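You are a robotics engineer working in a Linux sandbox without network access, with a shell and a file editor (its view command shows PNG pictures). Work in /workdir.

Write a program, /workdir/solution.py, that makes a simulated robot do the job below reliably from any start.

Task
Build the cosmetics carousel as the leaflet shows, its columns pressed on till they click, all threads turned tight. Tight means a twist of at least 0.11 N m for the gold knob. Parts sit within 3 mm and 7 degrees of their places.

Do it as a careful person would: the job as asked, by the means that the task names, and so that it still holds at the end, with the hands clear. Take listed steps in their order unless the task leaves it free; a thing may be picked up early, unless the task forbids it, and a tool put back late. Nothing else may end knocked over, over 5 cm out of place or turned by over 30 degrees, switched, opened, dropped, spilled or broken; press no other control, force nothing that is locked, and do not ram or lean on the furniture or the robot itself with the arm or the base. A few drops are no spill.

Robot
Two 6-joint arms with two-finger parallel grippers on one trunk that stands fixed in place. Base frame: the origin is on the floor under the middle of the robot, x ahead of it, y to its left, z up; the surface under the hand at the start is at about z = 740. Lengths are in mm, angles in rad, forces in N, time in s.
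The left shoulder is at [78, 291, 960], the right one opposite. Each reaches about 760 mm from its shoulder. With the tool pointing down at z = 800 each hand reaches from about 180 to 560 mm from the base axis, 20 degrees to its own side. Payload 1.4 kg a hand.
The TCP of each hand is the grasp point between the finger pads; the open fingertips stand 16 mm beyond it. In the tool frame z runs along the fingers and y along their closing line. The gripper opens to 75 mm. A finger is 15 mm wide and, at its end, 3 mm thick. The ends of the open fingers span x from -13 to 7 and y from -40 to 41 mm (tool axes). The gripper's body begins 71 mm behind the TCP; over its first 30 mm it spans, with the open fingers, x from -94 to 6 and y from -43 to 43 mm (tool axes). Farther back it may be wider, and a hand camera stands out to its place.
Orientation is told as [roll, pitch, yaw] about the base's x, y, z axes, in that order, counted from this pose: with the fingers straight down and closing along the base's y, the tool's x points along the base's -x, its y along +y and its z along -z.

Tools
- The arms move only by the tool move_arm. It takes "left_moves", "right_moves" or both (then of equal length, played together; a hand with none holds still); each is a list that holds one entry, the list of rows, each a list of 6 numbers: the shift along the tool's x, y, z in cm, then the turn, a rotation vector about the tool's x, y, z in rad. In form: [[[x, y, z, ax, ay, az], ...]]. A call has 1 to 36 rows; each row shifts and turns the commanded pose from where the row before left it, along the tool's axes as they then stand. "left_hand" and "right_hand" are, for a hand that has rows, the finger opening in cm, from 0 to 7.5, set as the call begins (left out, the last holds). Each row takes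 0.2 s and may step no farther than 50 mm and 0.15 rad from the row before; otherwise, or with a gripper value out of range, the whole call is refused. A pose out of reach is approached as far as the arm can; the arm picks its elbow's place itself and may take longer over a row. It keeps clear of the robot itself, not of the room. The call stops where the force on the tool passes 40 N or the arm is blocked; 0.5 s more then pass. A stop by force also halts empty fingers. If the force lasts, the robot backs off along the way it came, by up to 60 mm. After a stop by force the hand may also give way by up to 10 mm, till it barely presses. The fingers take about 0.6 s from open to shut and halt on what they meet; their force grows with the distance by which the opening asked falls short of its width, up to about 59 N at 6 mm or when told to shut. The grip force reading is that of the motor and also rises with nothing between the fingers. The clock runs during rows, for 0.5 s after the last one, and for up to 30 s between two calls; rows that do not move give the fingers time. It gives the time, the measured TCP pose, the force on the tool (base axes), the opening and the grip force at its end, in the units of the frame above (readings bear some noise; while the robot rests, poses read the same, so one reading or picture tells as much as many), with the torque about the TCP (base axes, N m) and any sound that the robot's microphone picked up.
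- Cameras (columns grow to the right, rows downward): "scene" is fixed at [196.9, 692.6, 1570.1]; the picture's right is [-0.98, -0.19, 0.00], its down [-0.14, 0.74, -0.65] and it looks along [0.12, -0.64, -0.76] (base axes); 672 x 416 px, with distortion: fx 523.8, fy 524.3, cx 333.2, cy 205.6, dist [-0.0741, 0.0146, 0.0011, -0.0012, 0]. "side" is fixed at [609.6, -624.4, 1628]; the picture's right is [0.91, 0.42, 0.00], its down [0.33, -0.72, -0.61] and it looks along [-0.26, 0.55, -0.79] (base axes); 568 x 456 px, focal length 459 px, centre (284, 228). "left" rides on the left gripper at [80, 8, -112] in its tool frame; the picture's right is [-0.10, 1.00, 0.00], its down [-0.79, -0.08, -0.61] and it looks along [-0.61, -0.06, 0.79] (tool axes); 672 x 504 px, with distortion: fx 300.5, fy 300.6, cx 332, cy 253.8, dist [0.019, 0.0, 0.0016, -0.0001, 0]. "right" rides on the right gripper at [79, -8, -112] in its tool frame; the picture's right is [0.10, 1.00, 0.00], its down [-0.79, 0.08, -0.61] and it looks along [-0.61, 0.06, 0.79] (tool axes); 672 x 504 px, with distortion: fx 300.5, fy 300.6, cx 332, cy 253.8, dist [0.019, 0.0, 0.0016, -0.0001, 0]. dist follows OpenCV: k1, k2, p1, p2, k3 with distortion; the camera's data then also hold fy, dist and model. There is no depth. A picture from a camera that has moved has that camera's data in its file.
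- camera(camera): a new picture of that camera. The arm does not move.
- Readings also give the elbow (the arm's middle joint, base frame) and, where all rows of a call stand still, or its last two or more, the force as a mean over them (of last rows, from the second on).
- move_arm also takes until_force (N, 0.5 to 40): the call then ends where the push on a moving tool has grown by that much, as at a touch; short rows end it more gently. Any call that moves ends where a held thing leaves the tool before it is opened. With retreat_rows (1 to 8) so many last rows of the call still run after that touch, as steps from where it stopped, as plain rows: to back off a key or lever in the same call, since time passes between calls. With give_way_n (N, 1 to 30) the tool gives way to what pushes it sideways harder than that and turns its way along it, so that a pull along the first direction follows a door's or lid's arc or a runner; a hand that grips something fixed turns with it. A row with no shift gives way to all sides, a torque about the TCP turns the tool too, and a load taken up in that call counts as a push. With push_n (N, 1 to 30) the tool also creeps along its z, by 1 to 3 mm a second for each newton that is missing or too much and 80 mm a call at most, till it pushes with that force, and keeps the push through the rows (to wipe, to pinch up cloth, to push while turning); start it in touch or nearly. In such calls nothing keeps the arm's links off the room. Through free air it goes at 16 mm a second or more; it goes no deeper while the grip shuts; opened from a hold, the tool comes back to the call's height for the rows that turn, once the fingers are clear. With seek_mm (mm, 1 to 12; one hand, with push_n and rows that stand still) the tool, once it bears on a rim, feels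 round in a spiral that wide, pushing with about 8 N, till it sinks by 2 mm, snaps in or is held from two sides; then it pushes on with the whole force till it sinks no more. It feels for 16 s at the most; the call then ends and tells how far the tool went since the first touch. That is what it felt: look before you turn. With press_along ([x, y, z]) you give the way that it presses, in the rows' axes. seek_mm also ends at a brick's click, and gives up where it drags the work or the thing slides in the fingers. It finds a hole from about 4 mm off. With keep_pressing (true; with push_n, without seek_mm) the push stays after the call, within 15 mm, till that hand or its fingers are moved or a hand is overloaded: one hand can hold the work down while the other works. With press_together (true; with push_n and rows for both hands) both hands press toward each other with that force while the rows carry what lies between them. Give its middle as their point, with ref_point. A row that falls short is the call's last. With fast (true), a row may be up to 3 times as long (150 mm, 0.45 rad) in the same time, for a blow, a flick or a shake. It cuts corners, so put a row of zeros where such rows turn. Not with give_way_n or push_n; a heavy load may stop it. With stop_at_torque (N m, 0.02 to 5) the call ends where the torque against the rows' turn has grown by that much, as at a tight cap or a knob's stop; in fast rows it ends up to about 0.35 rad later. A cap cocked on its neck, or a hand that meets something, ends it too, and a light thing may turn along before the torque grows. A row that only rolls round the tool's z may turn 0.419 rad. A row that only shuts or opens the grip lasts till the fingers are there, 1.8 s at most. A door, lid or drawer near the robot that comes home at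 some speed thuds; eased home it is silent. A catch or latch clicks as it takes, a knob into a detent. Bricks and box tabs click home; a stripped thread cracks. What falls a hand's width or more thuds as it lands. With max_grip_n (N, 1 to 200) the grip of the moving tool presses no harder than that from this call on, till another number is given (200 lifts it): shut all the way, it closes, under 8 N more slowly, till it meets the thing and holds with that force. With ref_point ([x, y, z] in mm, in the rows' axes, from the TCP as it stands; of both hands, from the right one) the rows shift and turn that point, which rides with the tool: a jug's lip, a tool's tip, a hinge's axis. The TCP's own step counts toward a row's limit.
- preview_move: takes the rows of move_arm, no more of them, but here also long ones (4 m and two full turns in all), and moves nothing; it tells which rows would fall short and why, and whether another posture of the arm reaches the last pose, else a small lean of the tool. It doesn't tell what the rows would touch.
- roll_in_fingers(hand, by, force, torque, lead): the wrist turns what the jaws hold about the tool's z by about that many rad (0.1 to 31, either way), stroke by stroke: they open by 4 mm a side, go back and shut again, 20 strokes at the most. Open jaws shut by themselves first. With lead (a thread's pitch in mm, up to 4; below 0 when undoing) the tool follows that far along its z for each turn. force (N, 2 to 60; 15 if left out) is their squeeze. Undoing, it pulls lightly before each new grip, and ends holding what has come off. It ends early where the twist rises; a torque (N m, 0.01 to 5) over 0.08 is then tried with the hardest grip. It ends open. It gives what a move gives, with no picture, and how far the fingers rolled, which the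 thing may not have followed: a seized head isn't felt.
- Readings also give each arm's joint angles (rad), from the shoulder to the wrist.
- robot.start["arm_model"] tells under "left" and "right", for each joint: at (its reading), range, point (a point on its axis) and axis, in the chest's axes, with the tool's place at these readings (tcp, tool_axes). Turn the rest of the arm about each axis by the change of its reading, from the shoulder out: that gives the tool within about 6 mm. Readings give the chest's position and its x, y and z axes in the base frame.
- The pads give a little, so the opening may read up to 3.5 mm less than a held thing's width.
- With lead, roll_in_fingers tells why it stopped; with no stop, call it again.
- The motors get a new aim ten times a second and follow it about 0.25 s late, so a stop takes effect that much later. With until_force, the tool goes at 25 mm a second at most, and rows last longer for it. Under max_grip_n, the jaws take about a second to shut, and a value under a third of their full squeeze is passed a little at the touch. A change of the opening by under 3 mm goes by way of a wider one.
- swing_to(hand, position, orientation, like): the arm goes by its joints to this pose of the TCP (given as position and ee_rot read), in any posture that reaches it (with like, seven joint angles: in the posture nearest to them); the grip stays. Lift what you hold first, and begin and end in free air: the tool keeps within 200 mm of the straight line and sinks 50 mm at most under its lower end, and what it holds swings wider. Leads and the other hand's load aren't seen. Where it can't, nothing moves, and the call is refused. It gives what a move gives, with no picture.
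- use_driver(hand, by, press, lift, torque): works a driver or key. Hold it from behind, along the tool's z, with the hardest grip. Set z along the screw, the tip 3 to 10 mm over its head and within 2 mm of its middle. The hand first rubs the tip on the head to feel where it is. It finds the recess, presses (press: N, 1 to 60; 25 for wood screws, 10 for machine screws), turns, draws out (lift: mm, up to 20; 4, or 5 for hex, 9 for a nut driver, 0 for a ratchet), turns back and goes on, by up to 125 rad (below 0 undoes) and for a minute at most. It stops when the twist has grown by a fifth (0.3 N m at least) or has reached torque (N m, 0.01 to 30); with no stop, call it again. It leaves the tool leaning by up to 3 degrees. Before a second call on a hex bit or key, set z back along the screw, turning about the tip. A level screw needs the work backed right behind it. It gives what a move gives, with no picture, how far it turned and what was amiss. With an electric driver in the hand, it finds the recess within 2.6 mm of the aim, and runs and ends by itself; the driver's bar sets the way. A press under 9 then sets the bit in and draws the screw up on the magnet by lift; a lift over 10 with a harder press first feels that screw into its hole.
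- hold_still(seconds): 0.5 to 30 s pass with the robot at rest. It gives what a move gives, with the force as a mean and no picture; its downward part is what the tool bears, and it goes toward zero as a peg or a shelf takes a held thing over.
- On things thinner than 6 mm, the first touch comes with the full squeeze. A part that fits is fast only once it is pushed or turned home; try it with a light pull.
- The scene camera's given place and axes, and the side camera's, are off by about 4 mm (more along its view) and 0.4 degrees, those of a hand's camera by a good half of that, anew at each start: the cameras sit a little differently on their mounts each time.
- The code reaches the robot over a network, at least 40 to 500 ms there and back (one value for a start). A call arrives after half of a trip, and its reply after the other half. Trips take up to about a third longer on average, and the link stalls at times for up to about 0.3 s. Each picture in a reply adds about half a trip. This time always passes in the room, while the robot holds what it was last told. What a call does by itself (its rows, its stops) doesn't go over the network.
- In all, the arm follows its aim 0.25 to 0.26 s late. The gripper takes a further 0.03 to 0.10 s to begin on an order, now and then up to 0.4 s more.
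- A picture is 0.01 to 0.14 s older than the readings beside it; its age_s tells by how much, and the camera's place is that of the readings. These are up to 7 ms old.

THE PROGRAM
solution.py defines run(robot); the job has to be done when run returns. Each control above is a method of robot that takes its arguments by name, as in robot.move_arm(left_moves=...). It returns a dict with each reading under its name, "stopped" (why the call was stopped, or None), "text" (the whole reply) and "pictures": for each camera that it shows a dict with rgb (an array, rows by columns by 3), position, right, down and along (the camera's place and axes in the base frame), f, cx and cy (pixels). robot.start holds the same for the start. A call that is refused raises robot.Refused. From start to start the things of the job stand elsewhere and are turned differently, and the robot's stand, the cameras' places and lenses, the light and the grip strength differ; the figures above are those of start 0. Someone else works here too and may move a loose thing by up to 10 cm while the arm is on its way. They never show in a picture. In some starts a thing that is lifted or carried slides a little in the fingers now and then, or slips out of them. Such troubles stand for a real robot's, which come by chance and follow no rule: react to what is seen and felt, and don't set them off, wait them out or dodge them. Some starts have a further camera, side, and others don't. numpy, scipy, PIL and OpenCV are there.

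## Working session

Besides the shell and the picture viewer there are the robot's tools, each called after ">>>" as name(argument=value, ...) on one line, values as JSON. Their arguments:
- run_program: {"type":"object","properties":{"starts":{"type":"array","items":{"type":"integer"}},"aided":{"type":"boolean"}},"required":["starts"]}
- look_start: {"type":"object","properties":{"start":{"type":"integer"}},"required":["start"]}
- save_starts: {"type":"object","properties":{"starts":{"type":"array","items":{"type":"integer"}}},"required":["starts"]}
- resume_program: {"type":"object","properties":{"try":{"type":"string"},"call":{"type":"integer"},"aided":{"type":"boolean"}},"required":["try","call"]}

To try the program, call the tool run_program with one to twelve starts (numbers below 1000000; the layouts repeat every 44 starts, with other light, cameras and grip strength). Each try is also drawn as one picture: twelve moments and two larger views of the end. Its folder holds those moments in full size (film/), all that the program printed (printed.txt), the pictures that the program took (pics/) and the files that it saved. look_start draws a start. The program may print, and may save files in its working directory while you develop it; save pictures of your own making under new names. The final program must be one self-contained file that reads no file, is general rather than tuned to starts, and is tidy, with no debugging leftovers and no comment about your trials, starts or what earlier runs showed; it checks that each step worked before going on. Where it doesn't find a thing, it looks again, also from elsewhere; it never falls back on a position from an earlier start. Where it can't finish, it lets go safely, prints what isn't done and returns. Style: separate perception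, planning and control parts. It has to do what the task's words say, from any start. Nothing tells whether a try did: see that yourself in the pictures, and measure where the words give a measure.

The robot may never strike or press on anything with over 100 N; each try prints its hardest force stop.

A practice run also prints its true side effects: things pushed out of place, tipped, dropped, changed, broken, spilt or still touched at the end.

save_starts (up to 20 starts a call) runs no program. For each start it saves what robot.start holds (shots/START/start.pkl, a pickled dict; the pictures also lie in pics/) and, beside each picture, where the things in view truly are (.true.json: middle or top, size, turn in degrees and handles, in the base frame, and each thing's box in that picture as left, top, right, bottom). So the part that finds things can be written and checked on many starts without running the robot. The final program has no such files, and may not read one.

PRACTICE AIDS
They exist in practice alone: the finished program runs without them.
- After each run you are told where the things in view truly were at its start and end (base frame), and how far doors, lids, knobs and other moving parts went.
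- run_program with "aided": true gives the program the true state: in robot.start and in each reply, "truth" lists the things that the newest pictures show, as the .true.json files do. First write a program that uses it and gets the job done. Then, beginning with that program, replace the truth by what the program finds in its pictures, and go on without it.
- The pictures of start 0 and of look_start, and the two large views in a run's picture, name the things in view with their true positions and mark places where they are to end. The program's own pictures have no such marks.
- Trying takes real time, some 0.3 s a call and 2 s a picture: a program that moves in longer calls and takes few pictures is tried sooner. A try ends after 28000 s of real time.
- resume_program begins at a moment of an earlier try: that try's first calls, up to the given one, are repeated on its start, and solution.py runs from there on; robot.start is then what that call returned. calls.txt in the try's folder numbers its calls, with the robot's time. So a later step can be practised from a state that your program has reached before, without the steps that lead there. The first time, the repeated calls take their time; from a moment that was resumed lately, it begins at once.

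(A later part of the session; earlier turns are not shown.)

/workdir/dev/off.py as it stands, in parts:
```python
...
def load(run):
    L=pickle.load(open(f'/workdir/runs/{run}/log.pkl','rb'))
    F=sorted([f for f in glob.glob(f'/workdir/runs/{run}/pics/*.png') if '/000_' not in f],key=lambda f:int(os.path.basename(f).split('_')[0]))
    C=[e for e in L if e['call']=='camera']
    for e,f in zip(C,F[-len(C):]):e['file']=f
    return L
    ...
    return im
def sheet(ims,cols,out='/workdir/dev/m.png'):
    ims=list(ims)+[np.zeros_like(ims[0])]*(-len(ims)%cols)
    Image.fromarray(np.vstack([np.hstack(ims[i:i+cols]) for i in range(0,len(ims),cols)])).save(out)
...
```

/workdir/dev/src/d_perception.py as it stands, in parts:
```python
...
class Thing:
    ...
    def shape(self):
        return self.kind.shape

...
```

>>> run_program(starts=[30838,30839,30831,30835,30836,30842,30803,30811,30817,30820,30826,30841])

```text
start 30838: the program ran to its end; ended at 2250 s after 989 calls; force stops 5, the hardest at 40 N; side effects: none; picture: runs/024_start30838/film.png
truly, at the start (base frame, mm): carousel foot middle [583.0, -15.0, 766.0], turned -170.0 degrees; glide ring middle [480.0, -185.0, 752.0], turned -90.0 degrees; large round tray middle [598.0, 254.0, 764.0], turned -139.0 degrees; medium round tray middle [626.0, -293.0, 764.0], turned -122.0 degrees; small round tray middle [398.0, 228.0, 764.0], turned -87.0 degrees; brush plate middle [421.0, -338.0, 763.0], turned -6.0 degrees; tall divider middle [385.0, 136.0, 781.0], turned 0.0 degrees; tall divider middle [385.0, 102.0, 781.0], turned 0.0 degrees; tall divider middle [385.0, 68.0, 781.0], turned 0.0 degrees; tall divider middle [385.0, 34.0, 781.0], turned 0.0 degrees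; low divider middle [385.0, -74.0, 769.0], turned 0.0 degrees; low divider middle [385.0, -108.0, 769.0], turned 0.0 degrees; low divider middle [385.0, -142.0, 769.0], turned 0.0 degrees; low divider middle [385.0, -176.0, 769.0], turned 0.0 degrees; long bamboo column middle [565.0, 97.0, 787.0], turned -157.0 degrees; short bamboo column middle [721.0, -153.0, 754.0], turned -173.0 degrees
truly, at the end (base frame, mm): carousel foot middle [583.0, -15.0, 766.0], turned -170.0 degrees; glide ring middle [583.0, -15.0, 768.0], turned -85.0 degrees; large round tray middle [584.0, -15.0, 788.0], turned -133.0 degrees; medium round tray middle [584.0, -15.0, 875.0], turned -133.0 degrees; small round tray middle [584.0, -15.0, 931.0], turned -133.0 degrees; brush plate middle [584.0, -15.0, 986.0], turned 46.0 degrees; tall divider middle [617.0, 22.0, 805.0], turned 47.0 degrees; tall divider middle [621.0, -50.0, 805.0], turned -43.0 degrees; tall divider middle [548.0, -53.0, 805.0], turned 47.0 degrees; tall divider middle [546.0, 20.0, 805.0], turned -43.0 degrees; low divider middle [555.0, 12.0, 879.0], turned -43.0 degrees; low divider middle [613.0, -43.0, 879.0], turned -43.0 degrees; low divider middle [557.0, -43.0, 879.0], turned 47.0 degrees; low divider middle [610.0, 13.0, 879.0], turned 47.0 degrees; long bamboo column middle [584.0, -15.0, 832.0], turned -133.0 degrees; short bamboo column middle [584.0, -15.0, 959.0], turned -133.0 degrees
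Trying again: the gold knob is not where it was.
Trying again: the right arm stopped: stopped in row 12 (right hand): the force on the tool passed its limit at 40 N (the readings are from after the stop); the commanded pose is now the measured one.
Trying again: the right arm stopped: stopped in row 6 (right hand): the force on the tool passed its limit at 40 N (the readings are from after the stop); the commanded pose is now the measured one.
Trying again: the tall divider is not where it was.
Trying again: the fingers did not close on the large tray.
Trying again: the right arm stopped: stopped in row 16 (right hand): the force on the tool passed its limit at 40 N (the readings are from after the stop); the commanded pose is now the measured one.
Trying again: the tall divider can't be lined up.
Trying again: the tall divider can't be lined up.
Trying again: no hand can bring the gold knob to its place.
Trying again: no hand can bring the gold knob to its place.
Trying again: no hand can bring the gold knob to its place.
Trying again: no hand can bring the gold knob to its place.
Trying again: no hand can bring the gold knob to its place.
Trying again: no hand can bring the gold knob to its place.
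Trying again: no hand can bring the gold knob to its place.
Trying again: no hand can bring the gold knob to its place.
Trying again: no hand can bring the gold knob to its place.
Trying again: no hand can bring the gold knob to its place.
Trying again: no hand can bring the gold knob to its place.
Trying again: no hand can bring the gold knob to its place.
Stopped: the gold knob is not in its place. Not done: 1 x gold knob, tightening the knob.

start 30839: the program ran to its end; ended at 1614 s after 854 calls; force stops 0; side effects: none; picture: runs/024_start30839/film.png
truly, at the start (base frame, mm): carousel foot middle [517.0, -104.0, 766.0], turned -89.0 degrees; glide ring middle [580.0, -230.0, 752.0], turned -46.0 degrees; large round tray middle [602.0, 237.0, 764.0], turned 105.0 degrees; medium round tray middle [614.0, -356.0, 764.0], turned -89.0 degrees; small round tray middle [401.0, 232.0, 764.0], turned 1.0 degrees; brush plate middle [372.0, -409.0, 763.0], turned -42.0 degrees; tall divider middle [383.0, 59.0, 781.0], turned 1.0 degrees; tall divider middle [384.0, 25.0, 781.0], turned 1.0 degrees; tall divider middle [385.0, -9.0, 781.0], turned 1.0 degrees; tall divider middle [386.0, -43.0, 781.0], turned 1.0 degrees; low divider middle [389.0, -151.0, 769.0], turned 1.0 degrees; low divider middle [389.0, -185.0, 769.0], turned 1.0 degrees; low divider middle [390.0, -219.0, 769.0], turned 1.0 degrees; low divider middle [391.0, -253.0, 769.0], turned 1.0 degrees; long bamboo column middle [462.0, -266.0, 787.0], turned -103.0 degrees; short bamboo column middle [721.0, -154.0, 751.0], turned -148.0 degrees
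truly, at the end (base frame, mm): carousel foot middle [517.0, -103.0, 766.0], turned -89.0 degrees; glide ring middle [518.0, -103.0, 768.0], turned -11.0 degrees; large round tray middle [518.0, -103.0, 788.0], turned -36.0 degrees; medium round tray middle [518.0, -103.0, 875.0], turned -126.0 degrees; small round tray middle [517.0, -103.0, 931.0], turned -36.0 degrees; brush plate middle [517.0, -103.0, 986.0], turned 54.0 degrees; tall divider middle [547.0, -64.0, 805.0], turned 53.0 degrees; tall divider middle [489.0, -143.0, 805.0], turned 54.0 degrees; tall divider middle [558.0, -133.0, 805.0], turned -36.0 degrees; tall divider middle [479.0, -74.0, 805.0], turned -36.0 degrees; low divider middle [485.0, -79.0, 879.0], turned -36.0 degrees; low divider middle [551.0, -127.0, 879.0], turned -36.0 degrees; low divider middle [494.0, -136.0, 879.0], turned 54.0 degrees; low divider middle [541.0, -72.0, 879.0], turned 54.0 degrees; long bamboo column middle [518.0, -103.0, 832.0], turned -127.0 degrees; short bamboo column middle [517.0, -103.0, 959.0], turned -126.0 degrees
The carousel is built: its columns have clicked and the knob is tight.

start 30831: the program ran to its end; ended at 1699 s after 797 calls; force stops 0; side effects: none; picture: runs/024_start30831/film.png
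truly, at the start (base frame, mm): carousel foot middle [505.0, -88.0, 766.0], turned -90.0 degrees; glide ring middle [624.0, -60.0, 752.0], turned -10.0 degrees; large round tray middle [571.0, 179.0, 764.0], turned -168.0 degrees; medium round tray middle [635.0, -407.0, 764.0], turned -6.0 degrees; small round tray middle [358.0, 188.0, 764.0], turned 152.0 degrees; brush plate middle [449.0, -365.0, 763.0], turned 145.0 degrees; tall divider middle [374.0, 78.0, 781.0], turned 0.0 degrees; tall divider middle [374.0, 44.0, 781.0], turned 0.0 degrees; tall divider middle [374.0, 10.0, 781.0], turned 0.0 degrees; tall divider middle [375.0, -24.0, 781.0], turned 0.0 degrees; low divider middle [375.0, -132.0, 769.0], turned 0.0 degrees; low divider middle [375.0, -166.0, 769.0], turned 0.0 degrees; low divider middle [375.0, -200.0, 769.0], turned 0.0 degrees; low divider middle [375.0, -234.0, 769.0], turned 0.0 degrees; long bamboo column middle [567.0, 33.0, 787.0], turned -54.0 degrees; short bamboo column middle [677.0, -128.0, 772.0], turned 174.0 degrees
truly, at the end (base frame, mm): carousel foot middle [505.0, -87.0, 766.0], turned -90.0 degrees; glide ring middle [505.0, -87.0, 768.0], turned 0.0 degrees; large round tray middle [505.0, -87.0, 788.0], turned 94.0 degrees; medium round tray middle [506.0, -87.0, 875.0], turned 4.0 degrees; small round tray middle [506.0, -86.0, 931.0], turned 94.0 degrees; brush plate middle [506.0, -86.0, 986.0], turned -175.0 degrees; tall divider middle [502.0, -37.0, 805.0], turned -86.0 degrees; tall divider middle [509.0, -136.0, 805.0], turned 94.0 degrees; tall divider middle [557.0, -83.0, 805.0], turned 4.0 degrees; tall divider middle [457.0, -90.0, 805.0], turned 4.0 degrees; low divider middle [466.0, -89.0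, 879.0], turned 4.0 degrees; low divider middle [547.0, -84.0, 879.0], turned 4.0 degrees; low divider middle [508.0, -125.0, 879.0], turned -86.0 degrees; low divider middle [503.0, -47.0, 879.0], turned -86.0 degrees; long bamboo column middle [505.0, -87.0, 832.0], turned -86.0 degrees; short bamboo column middle [506.0, -86.0, 959.0], turned 95.0 degrees
The carousel is built: its columns have clicked and the knob is tight.

start 30835: the program ran to its end; ended at 1576 s after 747 calls; force stops 0; side effects: none; picture: runs/024_start30835/film.png
truly, at the start (base frame, mm): carousel foot middle [425.0, -190.0, 766.0], turned 85.0 degrees; glide ring middle [578.0, -253.0, 752.0], turned -116.0 degrees; large round tray middle [509.0, 110.0, 764.0], turned -88.0 degrees; medium round tray middle [504.0, -420.0, 764.0], turned -22.0 degrees; small round tray middle [264.0, 216.0, 764.0], turned -164.0 degrees; brush plate middle [303.0, -375.0, 763.0], turned 39.0 degrees; tall divider middle [285.0, 36.0, 781.0], turned 0.0 degrees; tall divider middle [285.0, 2.0, 781.0], turned 0.0 degrees; tall divider middle [285.0, -32.0, 781.0], turned 0.0 degrees; tall divider middle [285.0, -66.0, 781.0], turned 0.0 degrees; low divider middle [285.0, -174.0, 769.0], turned 0.0 degrees; low divider middle [285.0, -208.0, 769.0], turned 0.0 degrees; low divider middle [285.0, -242.0, 769.0], turned 0.0 degrees; low divider middle [285.0, -276.0, 769.0], turned 0.0 degrees; long bamboo column middle [610.0, -149.0, 779.0], turned -22.0 degrees; short bamboo column middle [458.0, -66.0, 772.0], turned 52.0 degrees
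truly, at the end (base frame, mm): carousel foot middle [425.0, -190.0, 766.0], turned 85.0 degrees; glide ring middle [425.0, -190.0, 768.0], turned -112.0 degrees; large round tray middle [426.0, -190.0, 788.0], turned 178.0 degrees; medium round tray middle [426.0, -190.0, 875.0], turned -2.0 degrees; small round tray middle [425.0, -191.0, 931.0], turned 87.0 degrees; brush plate middle [425.0, -191.0, 986.0], turned 88.0 degrees; tall divider middle [427.0, -141.0, 805.0], turned 88.0 degrees; tall divider middle [424.0, -240.0, 805.0], turned 88.0 degrees; tall divider middle [477.0, -192.0, 805.0], turned -2.0 degrees; tall divider middle [377.0, -189.0, 805.0], turned -2.0 degrees; low divider middle [387.0, -189.0, 879.0], turned -2.0 degrees; low divider middle [465.0, -192.0, 879.0], turned -3.0 degrees; low divider middle [427.0, -151.0, 879.0], turned 88.0 degrees; low divider middle [424.0, -230.0, 879.0], turned 88.0 degrees; long bamboo column middle [426.0, -190.0, 832.0], turned -2.0 degrees; short bamboo column middle [426.0, -190.0, 903.0], turned -2.0 degrees
The carousel is built: its columns have clicked and the knob is tight.

start 30836: the program ran to its end; ended at 1614 s after 799 calls; force stops 0; side effects: none; picture: runs/024_start30836/film.png
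truly, at the start (base frame, mm): carousel foot middle [465.0, -180.0, 766.0], turned -90.0 degrees; glide ring middle [450.0, -308.0, 752.0], turned 135.0 degrees; large round tray middle [539.0, 106.0, 764.0], turned -105.0 degrees; medium round tray middle [587.0, -493.0, 764.0], turned -65.0 degrees; small round tray middle [331.0, 172.0, 764.0], turned -160.0 degrees; brush plate middle [409.0, -462.0, 763.0], turned -16.0 degrees; tall divider middle [335.0, -14.0, 781.0], turned 0.0 degrees; tall divider middle [335.0, -48.0, 781.0], turned 0.0 degrees; tall divider middle [335.0, -82.0, 781.0], turned 0.0 degrees; tall divider middle [335.0, -116.0, 781.0], turned 0.0 degrees; low divider middle [335.0, -224.0, 769.0], turned 0.0 degrees; low divider middle [335.0, -258.0, 769.0], turned 0.0 degrees; low divider middle [335.0, -292.0, 769.0], turned 0.0 degrees; low divider middle [335.0, -326.0, 769.0], turned 0.0 degrees; long bamboo column middle [428.0, -57.0, 787.0], turned -112.0 degrees; short bamboo column middle [666.0, -159.0, 764.0], turned 77.0 degrees
truly, at the end (base frame, mm): carousel foot middle [466.0, -180.0, 766.0], turned -90.0 degrees; glide ring middle [466.0, -180.0, 768.0], turned 162.0 degrees; large round tray middle [466.0, -179.0, 788.0], turned -158.0 degrees; medium round tray middle [466.0, -179.0, 875.0], turned -67.0 degrees; small round tray middle [466.0, -179.0, 931.0], turned -157.0 degrees; brush plate middle [466.0, -179.0, 986.0], turned 22.0 degrees; tall divider middle [485.0, -224.0, 805.0], turned -68.0 degrees; tall divider middle [512.0, -161.0, 805.0], turned 22.0 degrees; tall divider middle [448.0, -134.0, 805.0], turned 112.0 degrees; tall divider middle [421.0, -198.0, 805.0], turned 22.0 degrees; low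 divider middle [431.0, -194.0, 879.0], turned 23.0 degrees; low divider middle [503.0, -164.0, 879.0], turned 23.0 degrees; low divider middle [451.0, -143.0, 879.0], turned 113.0 degrees; low divider middle [481.0, -215.0, 879.0], turned 113.0 degrees; long bamboo column middle [466.0, -179.0, 832.0], turned -157.0 degrees; short bamboo column middle [466.0, -179.0, 959.0], turned 113.0 degrees
Trying again: the fingers did not close on the short column.
Trying again: the short column is not where it was.
The carousel is built: its columns have clicked and the knob is tight.

start 30842: the program ran to its end; ended at 1468 s after 747 calls; force stops 0; side effects: none; picture: runs/024_start30842/film.png
truly, at the start (base frame, mm): carousel foot middle [445.0, -170.0, 766.0], turned 176.0 degrees; glide ring middle [382.0, -296.0, 752.0], turned -89.0 degrees; large round tray middle [482.0, 193.0, 764.0], turned 2.0 degrees; medium round tray middle [514.0, -473.0, 764.0], turned -4.0 degrees; small round tray middle [280.0, 196.0, 764.0], turned -26.0 degrees; brush plate middle [338.0, -428.0, 763.0], turned -155.0 degrees; tall divider middle [282.0, 23.0, 781.0], turned 1.0 degrees; tall divider middle [283.0, -11.0, 781.0], turned 1.0 degrees; tall divider middle [283.0, -45.0, 781.0], turned 1.0 degrees; tall divider middle [284.0, -79.0, 781.0], turned 1.0 degrees; low divider middle [286.0, -187.0, 769.0], turned 1.0 degrees; low divider middle [286.0, -221.0, 769.0], turned 1.0 degrees; low divider middle [287.0, -255.0, 769.0], turned 1.0 degrees; low divider middle [287.0, -289.0, 769.0], turned 1.0 degrees; long bamboo column middle [559.0, -346.0, 787.0], turned 50.0 degrees; short bamboo column middle [489.0, -288.0, 772.0], turned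 76.0 degrees
truly, at the end (base frame, mm): carousel foot middle [444.0, -170.0, 766.0], turned 176.0 degrees; glide ring middle [444.0, -171.0, 768.0], turned -66.0 degrees; large round tray middle [444.0, -170.0, 788.0], turned -13.0 degrees; medium round tray middle [444.0, -171.0, 875.0], turned -14.0 degrees; small round tray middle [443.0, -171.0, 931.0], turned -103.0 degrees; brush plate middle [443.0, -171.0, 986.0], turned -104.0 degrees; tall divider middle [492.0, -182.0, 805.0], turned -13.0 degrees; tall divider middle [456.0, -121.0, 805.0], turned 77.0 degrees; tall divider middle [433.0, -218.0, 805.0], turned 77.0 degrees; tall divider middle [396.0, -159.0, 805.0], turned -13.0 degrees; low divider middle [405.0, -161.0, 879.0], turned -13.0 degrees; low divider middle [435.0, -208.0, 879.0], turned 76.0 degrees; low divider middle [453.0, -133.0, 879.0], turned 76.0 degrees; low divider middle [481.0, -180.0, 879.0], turned -14.0 degrees; long bamboo column middle [444.0, -170.0, 832.0], turned 77.0 degrees; short bamboo column middle [444.0, -171.0, 903.0], turned 77.0 degrees
The carousel is built: its columns have clicked and the knob is tight.

start 30803: the program ran to its end; ended at 1836 s after 816 calls; force stops 0; side effects: none; picture: runs/024_start30803/film.png
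truly, at the start (base frame, mm): carousel foot middle [365.0, -80.0, 766.0], turned -90.0 degrees; glide ring middle [318.0, -239.0, 752.0], turned 75.0 degrees; large round tray middle [427.0, 195.0, 764.0], turned 97.0 degrees; medium round tray middle [483.0, -348.0, 764.0], turned 72.0 degrees; small round tray middle [252.0, 284.0, 764.0], turned 5.0 degrees; brush plate middle [235.0, -407.0, 763.0], turned -133.0 degrees; tall divider middle [235.0, 86.0, 781.0], turned 0.0 degrees; tall divider middle [235.0, 52.0, 781.0], turned 0.0 degrees; tall divider middle [235.0, 18.0, 781.0], turned 0.0 degrees; tall divider middle [235.0, -16.0, 781.0], turned 0.0 degrees; low divider middle [235.0, -124.0, 769.0], turned 0.0 degrees; low divider middle [235.0, -158.0, 769.0], turned 0.0 degrees; low divider middle [235.0, -192.0, 769.0], turned 0.0 degrees; low divider middle [235.0, -226.0, 769.0], turned 0.0 degrees; long bamboo column middle [189.0, 145.0, 787.0], turned 0.0 degrees; short bamboo column middle [464.0, -64.0, 772.0], turned 150.0 degrees
truly, at the end (base frame, mm): carousel foot middle [365.0, -80.0, 766.0], turned -90.0 degrees; glide ring middle [364.0, -80.0, 768.0], turned 106.0 degrees; large round tray middle [364.0, -80.0, 788.0], turned -37.0 degrees; medium round tray middle [364.0, -80.0, 875.0], turned 50.0 degrees; small round tray middle [364.0, -80.0, 931.0], turned 52.0 degrees; brush plate middle [364.0, -81.0, 986.0], turned -128.0 degrees; tall divider middle [395.0, -40.0, 805.0], turned -127.0 degrees; tall divider middle [405.0, -111.0, 805.0], turned -37.0 degrees; tall divider middle [335.0, -119.0, 805.0], turned 53.0 degrees; tall divider middle [326.0, -51.0, 805.0], turned -37.0 degrees; low divider middle [332.0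, -54.0, 879.0], turned -40.0 degrees; low divider middle [340.0, -111.0, 879.0], turned 50.0 degrees; low divider middle [389.0, -50.0, 879.0], turned 50.0 degrees; low divider middle [395.0, -105.0, 879.0], turned -40.0 degrees; long bamboo column middle [364.0, -80.0, 832.0], turned -38.0 degrees; short bamboo column middle [364.0, -80.0, 903.0], turned 142.0 degrees
Trying again: the gold knob is not where it was.
Trying again: the gold knob is not where it was.
Trying again: the gold knob is not where it was.
Trying again: the gold knob is not where it was.
The carousel is built: its columns have clicked and the knob is tight.

start 30811: the program ran to its end; ended at 1768 s after 713 calls; force stops 0; side effects: none; picture: runs/024_start30811/film.png
truly, at the start (base frame, mm): carousel foot middle [467.0, -139.0, 766.0], turned -89.0 degrees; glide ring middle [429.0, -259.0, 752.0], turned 102.0 degrees; large round tray middle [552.0, 177.0, 764.0], turned -150.0 degrees; medium round tray middle [582.0, -418.0, 764.0], turned 115.0 degrees; small round tray middle [309.0, 177.0, 764.0], turned 91.0 degrees; brush plate middle [339.0, -460.0, 763.0], turned 80.0 degrees; tall divider middle [334.0, 25.0, 781.0], turned 1.0 degrees; tall divider middle [334.0, -9.0, 781.0], turned 1.0 degrees; tall divider middle [335.0, -43.0, 781.0], turned 1.0 degrees; tall divider middle [336.0, -77.0, 781.0], turned 1.0 degrees; low divider middle [338.0, -185.0, 769.0], turned 1.0 degrees; low divider middle [338.0, -219.0, 769.0], turned 1.0 degrees; low divider middle [339.0, -253.0, 769.0], turned 1.0 degrees; low divider middle [339.0, -287.0, 769.0], turned 1.0 degrees; long bamboo column middle [606.0, -143.0, 787.0], turned -86.0 degrees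; short bamboo column middle [423.0, 20.0, 772.0], turned 127.0 degrees
truly, at the end (base frame, mm): carousel foot middle [467.0, -139.0, 766.0], turned -89.0 degrees; large round tray middle [467.0, -139.0, 788.0], turned 106.0 degrees; medium round tray middle [468.0, -139.0, 875.0], turned 107.0 degrees; small round tray middle [468.0, -139.0, 931.0], turned 17.0 degrees; brush plate middle [468.0, -139.0, 986.0], turned -163.0 degrees; tall divider middle [454.0, -92.0, 805.0], turned 106.0 degrees; tall divider middle [516.0, -125.0, 805.0], turned 17.0 degrees; tall divider middle [482.0, -186.0, 805.0], turned -74.0 degrees; tall divider middle [420.0, -153.0, 805.0], turned 17.0 degrees; low divider middle [430.0, -151.0, 879.0], turned 17.0 degrees; low divider middle [506.0, -127.0, 879.0], turned 17.0 degrees; low divider middle [479.0, -177.0, 879.0], turned -73.0 degrees; low divider middle [456.0, -102.0, 879.0], turned -73.0 degrees; long bamboo column middle [467.0, -139.0, 832.0], turned -74.0 degrees; short bamboo column middle [468.0, -139.0, 959.0], turned 108.0 degrees; short bamboo column middle [468.0, -139.0, 903.0], turned -73.0 degrees
The carousel is built: its columns have clicked and the knob is tight.

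start 30817: the program ran to its end; ended at 1700 s after 803 calls; force stops 0; side effects: none; picture: runs/024_start30817/film.png
truly, at the start (base frame, mm): carousel foot middle [565.0, -30.0, 766.0], turned -90.0 degrees; glide ring middle [530.0, -185.0, 752.0], turned -90.0 degrees; large round tray middle [655.0, 268.0, 764.0], turned -7.0 degrees; medium round tray middle [672.0, -332.0, 764.0], turned -144.0 degrees; small round tray middle [448.0, 289.0, 764.0], turned 134.0 degrees; brush plate middle [432.0, -303.0, 763.0], turned -168.0 degrees; tall divider middle [435.0, 136.0, 781.0], turned 0.0 degrees; tall divider middle [435.0, 102.0, 781.0], turned 0.0 degrees; tall divider middle [435.0, 68.0, 781.0], turned 0.0 degrees; tall divider middle [435.0, 34.0, 781.0], turned 0.0 degrees; low divider middle [435.0, -74.0, 769.0], turned 0.0 degrees; low divider middle [435.0, -108.0, 769.0], turned 0.0 degrees; low divider middle [435.0, -142.0, 769.0], turned 0.0 degrees; low divider middle [435.0, -176.0, 769.0], turned 0.0 degrees; long bamboo column middle [611.0, 130.0, 787.0], turned 3.0 degrees; short bamboo column middle [539.0, 124.0, 772.0], turned 106.0 degrees
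truly, at the end (base frame, mm): carousel foot middle [565.0, -30.0, 766.0], turned -90.0 degrees; glide ring middle [565.0, -29.0, 768.0], turned -80.0 degrees; large round tray middle [565.0, -29.0, 788.0], turned -51.0 degrees; medium round tray middle [565.0, -30.0, 875.0], turned 128.0 degrees; small round tray middle [565.0, -29.0, 931.0], turned 38.0 degrees; brush plate middle [564.0, -29.0, 986.0], turned -142.0 degrees; tall divider middle [605.0, 2.0, 805.0], turned 39.0 degrees; tall divider middle [527.0, -61.0, 805.0], turned 39.0 degrees; tall divider middle [597.0, -69.0, 805.0], turned -51.0 degrees; tall divider middle [534.0, 10.0, 805.0], turned -51.0 degrees; low divider middle [542.0, 1.0, 879.0], turned -52.0 degrees; low divider middle [590.0, -61.0, 879.0], turned -52.0 degrees; low divider middle [534.0, -54.0, 879.0], turned 38.0 degrees; low divider middle [596.0, -5.0, 879.0], turned 38.0 degrees; long bamboo column middle [565.0, -29.0, 832.0], turned -51.0 degrees; short bamboo column middle [565.0, -29.0, 959.0], turned 128.0 degrees
The carousel is built: its columns have clicked and the knob is tight.

start 30820: the program ran to its end; ended at 1541 s after 724 calls; force stops 0; side effects: none; picture: runs/024_start30820/film.png
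truly, at the start (base frame, mm): carousel foot middle [458.0, -200.0, 766.0], turned -90.0 degrees; glide ring middle [640.0, -305.0, 752.0], turned -5.0 degrees; large round tray middle [528.0, 82.0, 764.0], turned 7.0 degrees; medium round tray middle [527.0, -490.0, 764.0], turned -72.0 degrees; small round tray middle [349.0, 205.0, 761.0], turned -159.0 degrees; brush plate middle [301.0, -451.0, 763.0], turned 58.0 degrees; tall divider middle [327.0, -35.0, 781.0], turned 0.0 degrees; tall divider middle [327.0, -69.0, 781.0], turned 0.0 degrees; tall divider middle [327.0, -103.0, 781.0], turned 0.0 degrees; tall divider middle [327.0, -137.0, 781.0], turned 0.0 degrees; low divider middle [328.0, -245.0, 769.0], turned 0.0 degrees; low divider middle [328.0, -279.0, 769.0], turned 0.0 degrees; low divider middle [329.0, -313.0, 769.0], turned 0.0 degrees; low divider middle [329.0, -347.0, 769.0], turned 0.0 degrees; long bamboo column middle [391.0, 22.0, 787.0], turned 134.0 degrees; short bamboo column middle [534.0, -75.0, 772.0], turned 64.0 degrees
truly, at the end (base frame, mm): carousel foot middle [458.0, -201.0, 766.0], turned -90.0 degrees; glide ring middle [458.0, -201.0, 768.0], turned 6.0 degrees; large round tray middle [457.0, -201.0, 788.0], turned 10.0 degrees; medium round tray middle [457.0, -201.0, 875.0], turned -79.0 degrees; small round tray middle [458.0, -201.0, 931.0], turned 100.0 degrees; brush plate middle [457.0, -202.0, 986.0], turned -169.0 degrees; tall divider middle [466.0, -249.0, 805.0], turned -80.0 degrees; tall divider middle [508.0, -192.0, 805.0], turned 10.0 degrees; tall divider middle [449.0, -152.0, 805.0], turned 100.0 degrees; tall divider middle [409.0, -209.0, 805.0], turned 10.0 degrees; low divider middle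 [419.0, -208.0, 879.0], turned 11.0 degrees; low divider middle [496.0, -194.0, 879.0], turned 11.0 degrees; low divider middle [465.0, -240.0, 879.0], turned -79.0 degrees; low divider middle [450.0, -162.0, 879.0], turned 101.0 degrees; long bamboo column middle [457.0, -201.0, 832.0], turned 100.0 degrees; short bamboo column middle [457.0, -201.0, 903.0], turned 101.0 degrees
The carousel is built: its columns have clicked and the knob is tight.

start 30826: the program ran to its end; ended at 1764 s after 845 calls; force stops 0; side effects: none; picture: runs/024_start30826/film.png
truly, at the start (base frame, mm): carousel foot middle [515.0, 20.0, 766.0], turned -90.0 degrees; glide ring middle [641.0, -85.0, 752.0], turned -173.0 degrees; large round tray middle [600.0, 234.0, 764.0], turned 119.0 degrees; medium round tray middle [586.0, -274.0, 764.0], turned 87.0 degrees; small round tray middle [372.0, 279.0, 764.0], turned 175.0 degrees; brush plate middle [400.0, -308.0, 763.0], turned -103.0 degrees; tall divider middle [385.0, 186.0, 781.0], turned 0.0 degrees; tall divider middle [385.0, 152.0, 781.0], turned 0.0 degrees; tall divider middle [385.0, 118.0, 781.0], turned 0.0 degrees; tall divider middle [385.0, 84.0, 781.0], turned 0.0 degrees; low divider middle [385.0, -24.0, 769.0], turned 0.0 degrees; low divider middle [385.0, -58.0, 769.0], turned 0.0 degrees; low divider middle [385.0, -92.0, 769.0], turned 0.0 degrees; low divider middle [385.0, -126.0, 769.0], turned 0.0 degrees; long bamboo column middle [692.0, 20.0, 787.0], turned 74.0 degrees; short bamboo column middle [627.0, 5.0, 772.0], turned 178.0 degrees
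truly, at the end (base frame, mm): carousel foot middle [515.0, 21.0, 766.0], turned -90.0 degrees; glide ring middle [515.0, 21.0, 768.0], turned -119.0 degrees; large round tray middle [516.0, 21.0, 788.0], turned 152.0 degrees; medium round tray middle [516.0, 21.0, 875.0], turned 61.0 degrees; small round tray middle [516.0, 21.0, 931.0], turned 149.0 degrees; brush plate middle [516.0, 21.0, 986.0], turned -33.0 degrees; tall divider middle [539.0, 64.0, 805.0], turned 62.0 degrees; tall divider middle [560.0, -3.0, 805.0], turned -28.0 degrees; tall divider middle [492.0, -24.0, 805.0], turned 62.0 degrees; tall divider middle [472.0, 44.0, 805.0], turned -28.0 degrees; low divider middle [482.0, 40.0, 879.0], turned -29.0 degrees; low divider middle [496.0, -13.0, 879.0], turned 61.0 degrees; low divider middle [550.0, 2.0, 879.0], turned -29.0 degrees; low divider middle [535.0, 55.0, 879.0], turned 61.0 degrees; long bamboo column middle [516.0, 21.0, 832.0], turned 62.0 degrees; short bamboo column middle [516.0, 21.0, 903.0], turned 151.0 degrees
Trying again: the right arm stopped: stopped in row 9 (right hand): the held thing left the tool; the commanded pose is now the measured one.
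Trying again: the large tray is not where it was.
Trying again: the gold knob is not where it was.
The carousel is built: its columns have clicked and the knob is tight.

start 30841: the program ran to its end; ended at 1843 s after 889 calls; force stops 0; side effects: none; picture: runs/024_start30841/film.png
truly, at the start (base frame, mm): carousel foot middle [515.0, -30.0, 766.0], turned -90.0 degrees; glide ring middle [371.0, -243.0, 752.0], turned -133.0 degrees; large round tray middle [581.0, 251.0, 764.0], turned 95.0 degrees; medium round tray middle [642.0, -358.0, 764.0], turned 93.0 degrees; small round tray middle [367.0, 333.0, 764.0], turned 154.0 degrees; brush plate middle [445.0, -360.0, 763.0], turned 9.0 degrees; tall divider middle [385.0, 136.0, 781.0], turned 0.0 degrees; tall divider middle [385.0, 102.0, 781.0], turned 0.0 degrees; tall divider middle [385.0, 68.0, 781.0], turned 0.0 degrees; tall divider middle [385.0, 34.0, 781.0], turned 0.0 degrees; low divider middle [385.0, -74.0, 769.0], turned 0.0 degrees; low divider middle [385.0, -108.0, 769.0], turned 0.0 degrees; low divider middle [385.0, -142.0, 769.0], turned 0.0 degrees; low divider middle [385.0, -176.0, 769.0], turned 0.0 degrees; long bamboo column middle [466.0, 100.0, 787.0], turned -75.0 degrees; short bamboo column middle [715.0, 80.0, 764.0], turned -143.0 degrees
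truly, at the end (base frame, mm): carousel foot middle [515.0, -30.0, 766.0], turned -90.0 degrees; large round tray middle [515.0, -31.0, 788.0], turned 90.0 degrees; medium round tray middle [515.0, -31.0, 875.0], turned 90.0 degrees; small round tray middle [515.0, -31.0, 931.0], turned 90.0 degrees; brush plate middle [515.0, -32.0, 986.0], turned 0.0 degrees; tall divider middle [515.0, 20.0, 805.0], turned -90.0 degrees; tall divider middle [567.0, -31.0, 805.0], turned 0.0 degrees; tall divider middle [515.0, -81.0, 805.0], turned 90.0 degrees; tall divider middle [466.0, -31.0, 805.0], turned 0.0 degrees; low divider middle [477.0, -31.0, 879.0], turned 0.0 degrees; low divider middle [554.0, -31.0, 879.0], turned 0.0 degrees; low divider middle [515.0, 8.0, 879.0], turned 90.0 degrees; long bamboo column middle [515.0, -31.0, 832.0], turned -90.0 degrees; short bamboo column middle [515.0, -31.0, 959.0], turned -90.0 degrees; short bamboo column middle [515.0, -31.0, 903.0], turned 90.0 degrees; gold knob middle [515.0, -32.0, 1003.0], turned 137.0 degrees
Trying again: the gold knob is not where it was.
Trying again: the gold knob is not where it was.
The carousel is built: its columns have clicked and the knob is tight.
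```

```bash
cd /workdir; ls runs/024_start30841 runs/024_start30841/film; ls runs/024_start30838/pics | wc -l; ls runs/024_start30838/pics | head -20; head -c 1500 runs/024_start30838/calls.txt
```

```text
runs/024_start30841:
calls.txt
film
film.png
pics
printed.txt
solution.py

runs/024_start30841/film:
00_0s.png
01_48s.png
02_116s.png
03_204s.png
04_314s.png
05_451s.png
06_627s.png
07_862s.png
08_1122s.png
09_1383s.png
10_1616s.png
11_1843s.png
588
000_left.json
000_left.png
000_right.json
000_right.png
000_scene.json
000_scene.png
000_side.json
000_side.png
002_left.json
002_left.png
005_right.json
005_right.png
007_left.json
007_left.png
010_left.json
010_left.png
013_left.json
013_left.png
015_right.json
015_right.png
1 3.1 s move_arm
2 3.4 s camera
3 7.3 s move_arm
4 7.6 s camera
5 12.0 s move_arm
6 12.4 s camera
7 15.8 s move_arm
8 16.0 s camera
9 20.7 s move_arm
10 21.0 s camera
11 25.3 s move_arm
12 25.6 s camera
13 28.9 s move_arm
14 29.2 s camera
15 33.9 s move_arm
16 34.1 s camera
17 37.5 s move_arm
18 37.8 s camera
19 41.1 s move_arm
20 41.3 s camera
21 45.6 s move_arm
22 45.9 s camera
23 51.4 s move_arm
24 55.0 s move_arm
25 55.2 s camera
26 58.5 s move_arm
27 58.8 s camera
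28 63.0 s move_arm
29 63.2 s camera
30 68.4 s move_arm
31 99.4 s swing_to
32 104.0 s move_arm
33 104.2 s camera
34 107.5 s move_arm
35 108.9 s move_arm
36 110.2 s move_arm
37 111.5 s move_arm
38 112.9 s move_arm
39 114.2 s move_arm
40 115.9 s move_arm
41 118.5 s move_arm
42 118.7 s camera
43 120.0 s swing_to
44 126.5 s move_arm
45 126.8 s camera
46 128.3 s move_arm
47 129.7 s move_arm
48 131.0 s move_arm
49 132.4 s move_arm
50 132.6 s camera
51 134.2 s move_arm
52 135.5 s move_arm
53 138.7 s move_arm
54 141.2 s move_arm
55 144.4 s move_arm
56 146.1 s move_arm
57 147.5 s move_arm
58 148.6 s move_arm
59 151.2 s move_arm
60 151.4 s camera
61 164.3 s swing_to
62 167.9 s move_arm
63 168.1 s camera
64 172.6 s move_arm
65 174.0 s move_arm
66 176.6 s move_arm
67 176.8 s camera
68 178.1 s swing_to
69 185.5 s move_arm
70 187.2 s move_arm
71 188.6 s move_arm
72 189.7 s move_arm
73 192.5 s move_arm
74 192.7 s camera
75 216.0 s swing_to
76 222.6 s move_arm
77 222.8 s camera
78 232.4 s swing_to
79 237.3 s move_arm
80 237.6 s
```

View /workdir/runs/024_start30838/film.png

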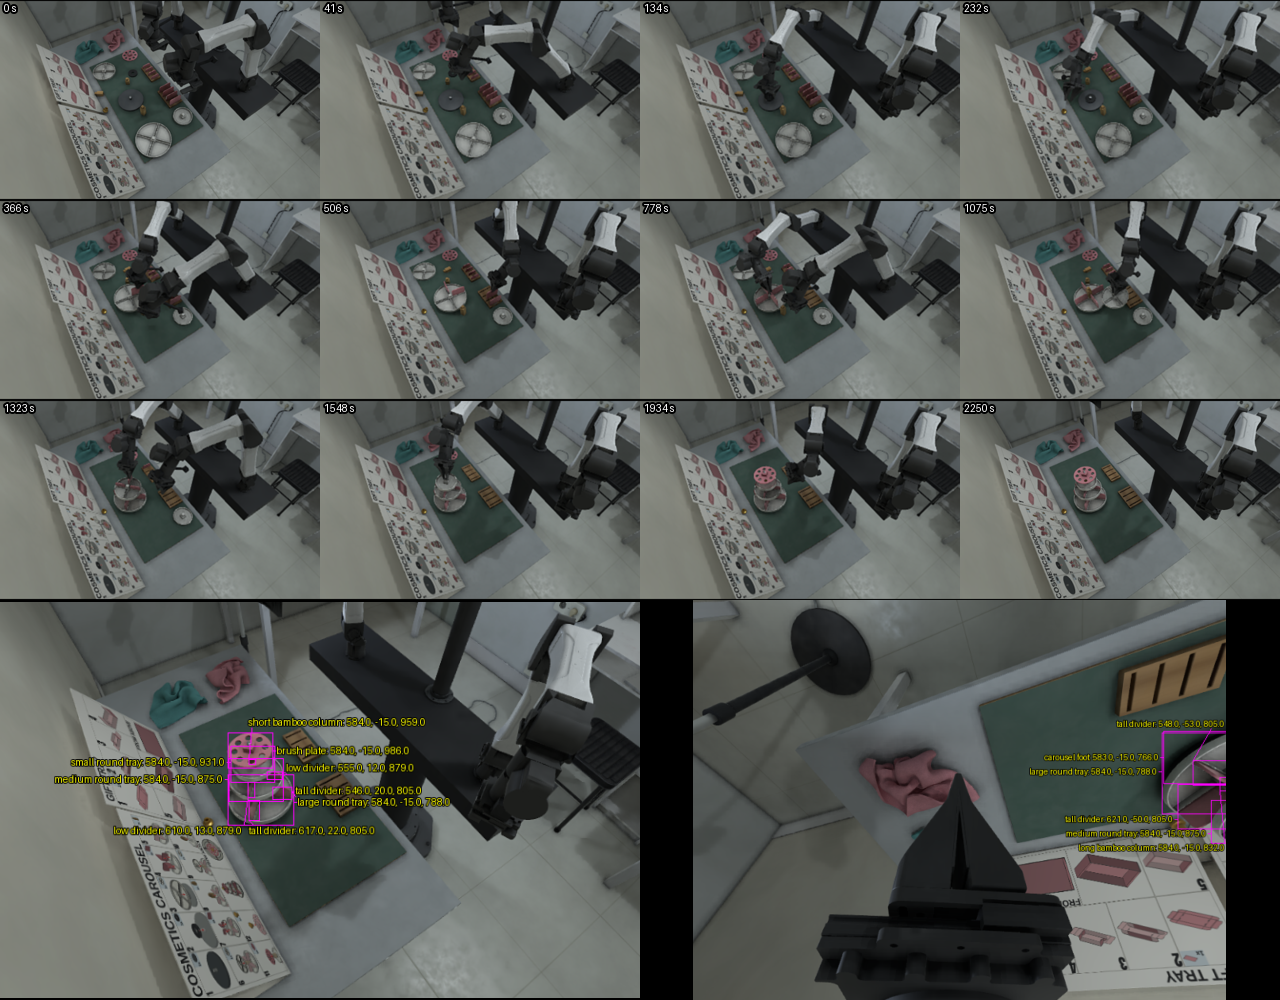

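```bash
cd /workdir; cat > dev/ends.py <<'EOF'
import sys,glob,cv2,numpy as np,os
ims=[]
for d in sorted(glob.glob('/workdir/runs/'+sys.argv[1]+'*')):
    f=sorted(glob.glob(d+'/film/*.png'))[-1];im=cv2.imread(f);F=cv2.GaussianBlur(im.astype(np.float32),(0,0),1)
    P=sorted(glob.glob(d+'/pics/*.png'),key=lambda f:int(os.path.basename(f).split('_')[0]))[-1]
    h,w=im.shape[:2];a=cv2.resize(im[int(.17*h):int(.67*h),int(.27*w):int(.27*w)+int(.45*h)],(207,230),interpolation=cv2.INTER_CUBIC)
    b=cv2.resize(cv2.imread(P)[:340,130:540][::-1,::-1],(277,230),interpolation=cv2.INTER_AREA)
    c=np.hstack([a,b]);c=(255*(c/255)**.75).astype(np.uint8);cv2.putText(c,d[-5:],(3,14),0,.5,(0,255,255));ims.append(c)
ims+=[0*ims[0]]*(-len(ims)%3)
cv2.imwrite('/workdir/dev/m.png',np.vstack([np.hstack(ims[i:i+3]) for i in range(0,len(ims),3)]))
EOF
python dev/ends.py 024
```

```text
(no output)
```

View /workdir/dev/m.png

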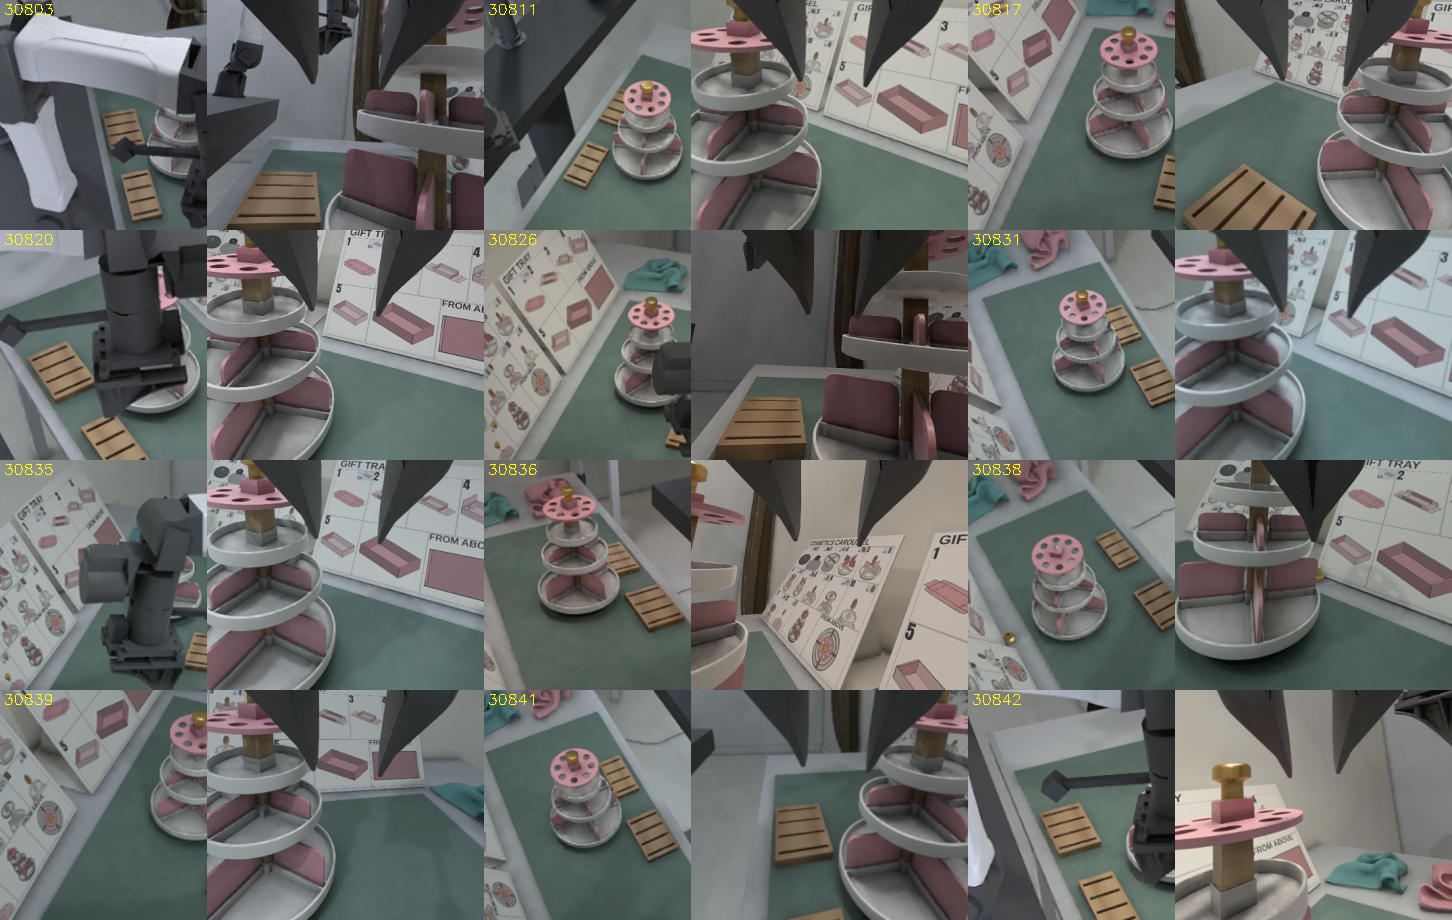

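```bash
cd /workdir; cat runs/024_start30803/pics/002_left.json | head -c 900; cat > dev/cs.py <<'EOF'
# cs.py RUN from to [step] : contact sheet of a try's pictures
import sys,glob,cv2,numpy as np,os
d='/workdir/runs/'+sys.argv[1];N=lambda f:int(os.path.basename(f).split('_')[0])
F=sorted(glob.glob(d+'/pics/*.png'),key=N)
if ',' in sys.argv[2]:F=[f for f in F if N(f) in eval(sys.argv[2])]
else:F=[f for f in F if int(sys.argv[2])<=N(f)<=int(sys.argv[3])][::int(sys.argv[4]) if len(sys.argv)>4 else 1]
cols=2 if len(F)<5 else 3 if len(F)<10 else 4 if len(F)<21 else 6;W=1344//cols;ims=[]
for f in F:
    c=cv2.resize(cv2.imread(f)[:376],(W,int(W*.56)),interpolation=cv2.INTER_AREA);c=(255*(c/255)**.75).astype(np.uint8);cv2.putText(c,os.path.basename(f)[:5],(3,14),0,.45,(0,255,255));ims.append(c)
ims+=[0*ims[0]]*(-len(ims)%cols)
cv2.imwrite('/workdir/dev/m.png',np.vstack([np.hstack(ims[i:i+cols]) for i in range(0,len(ims),cols)]))
EOF
python dev/cs.py 024_start30803 590 740
```

```text
{"position": [262.8, 358.6, 1115.4], "right": [-0.1485, 0.9889, -0.0071], "down": [0.834, 0.1291, 0.5364], "along": [0.5313, 0.0737, -0.844], "f": 300.5, "cx": 332.0, "cy": 253.8, "fy": 300.6, "dist": [0.019, 0.0, 0.0016, -0.0001, 0], "model": "radial", "age_s": 0.035}
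```

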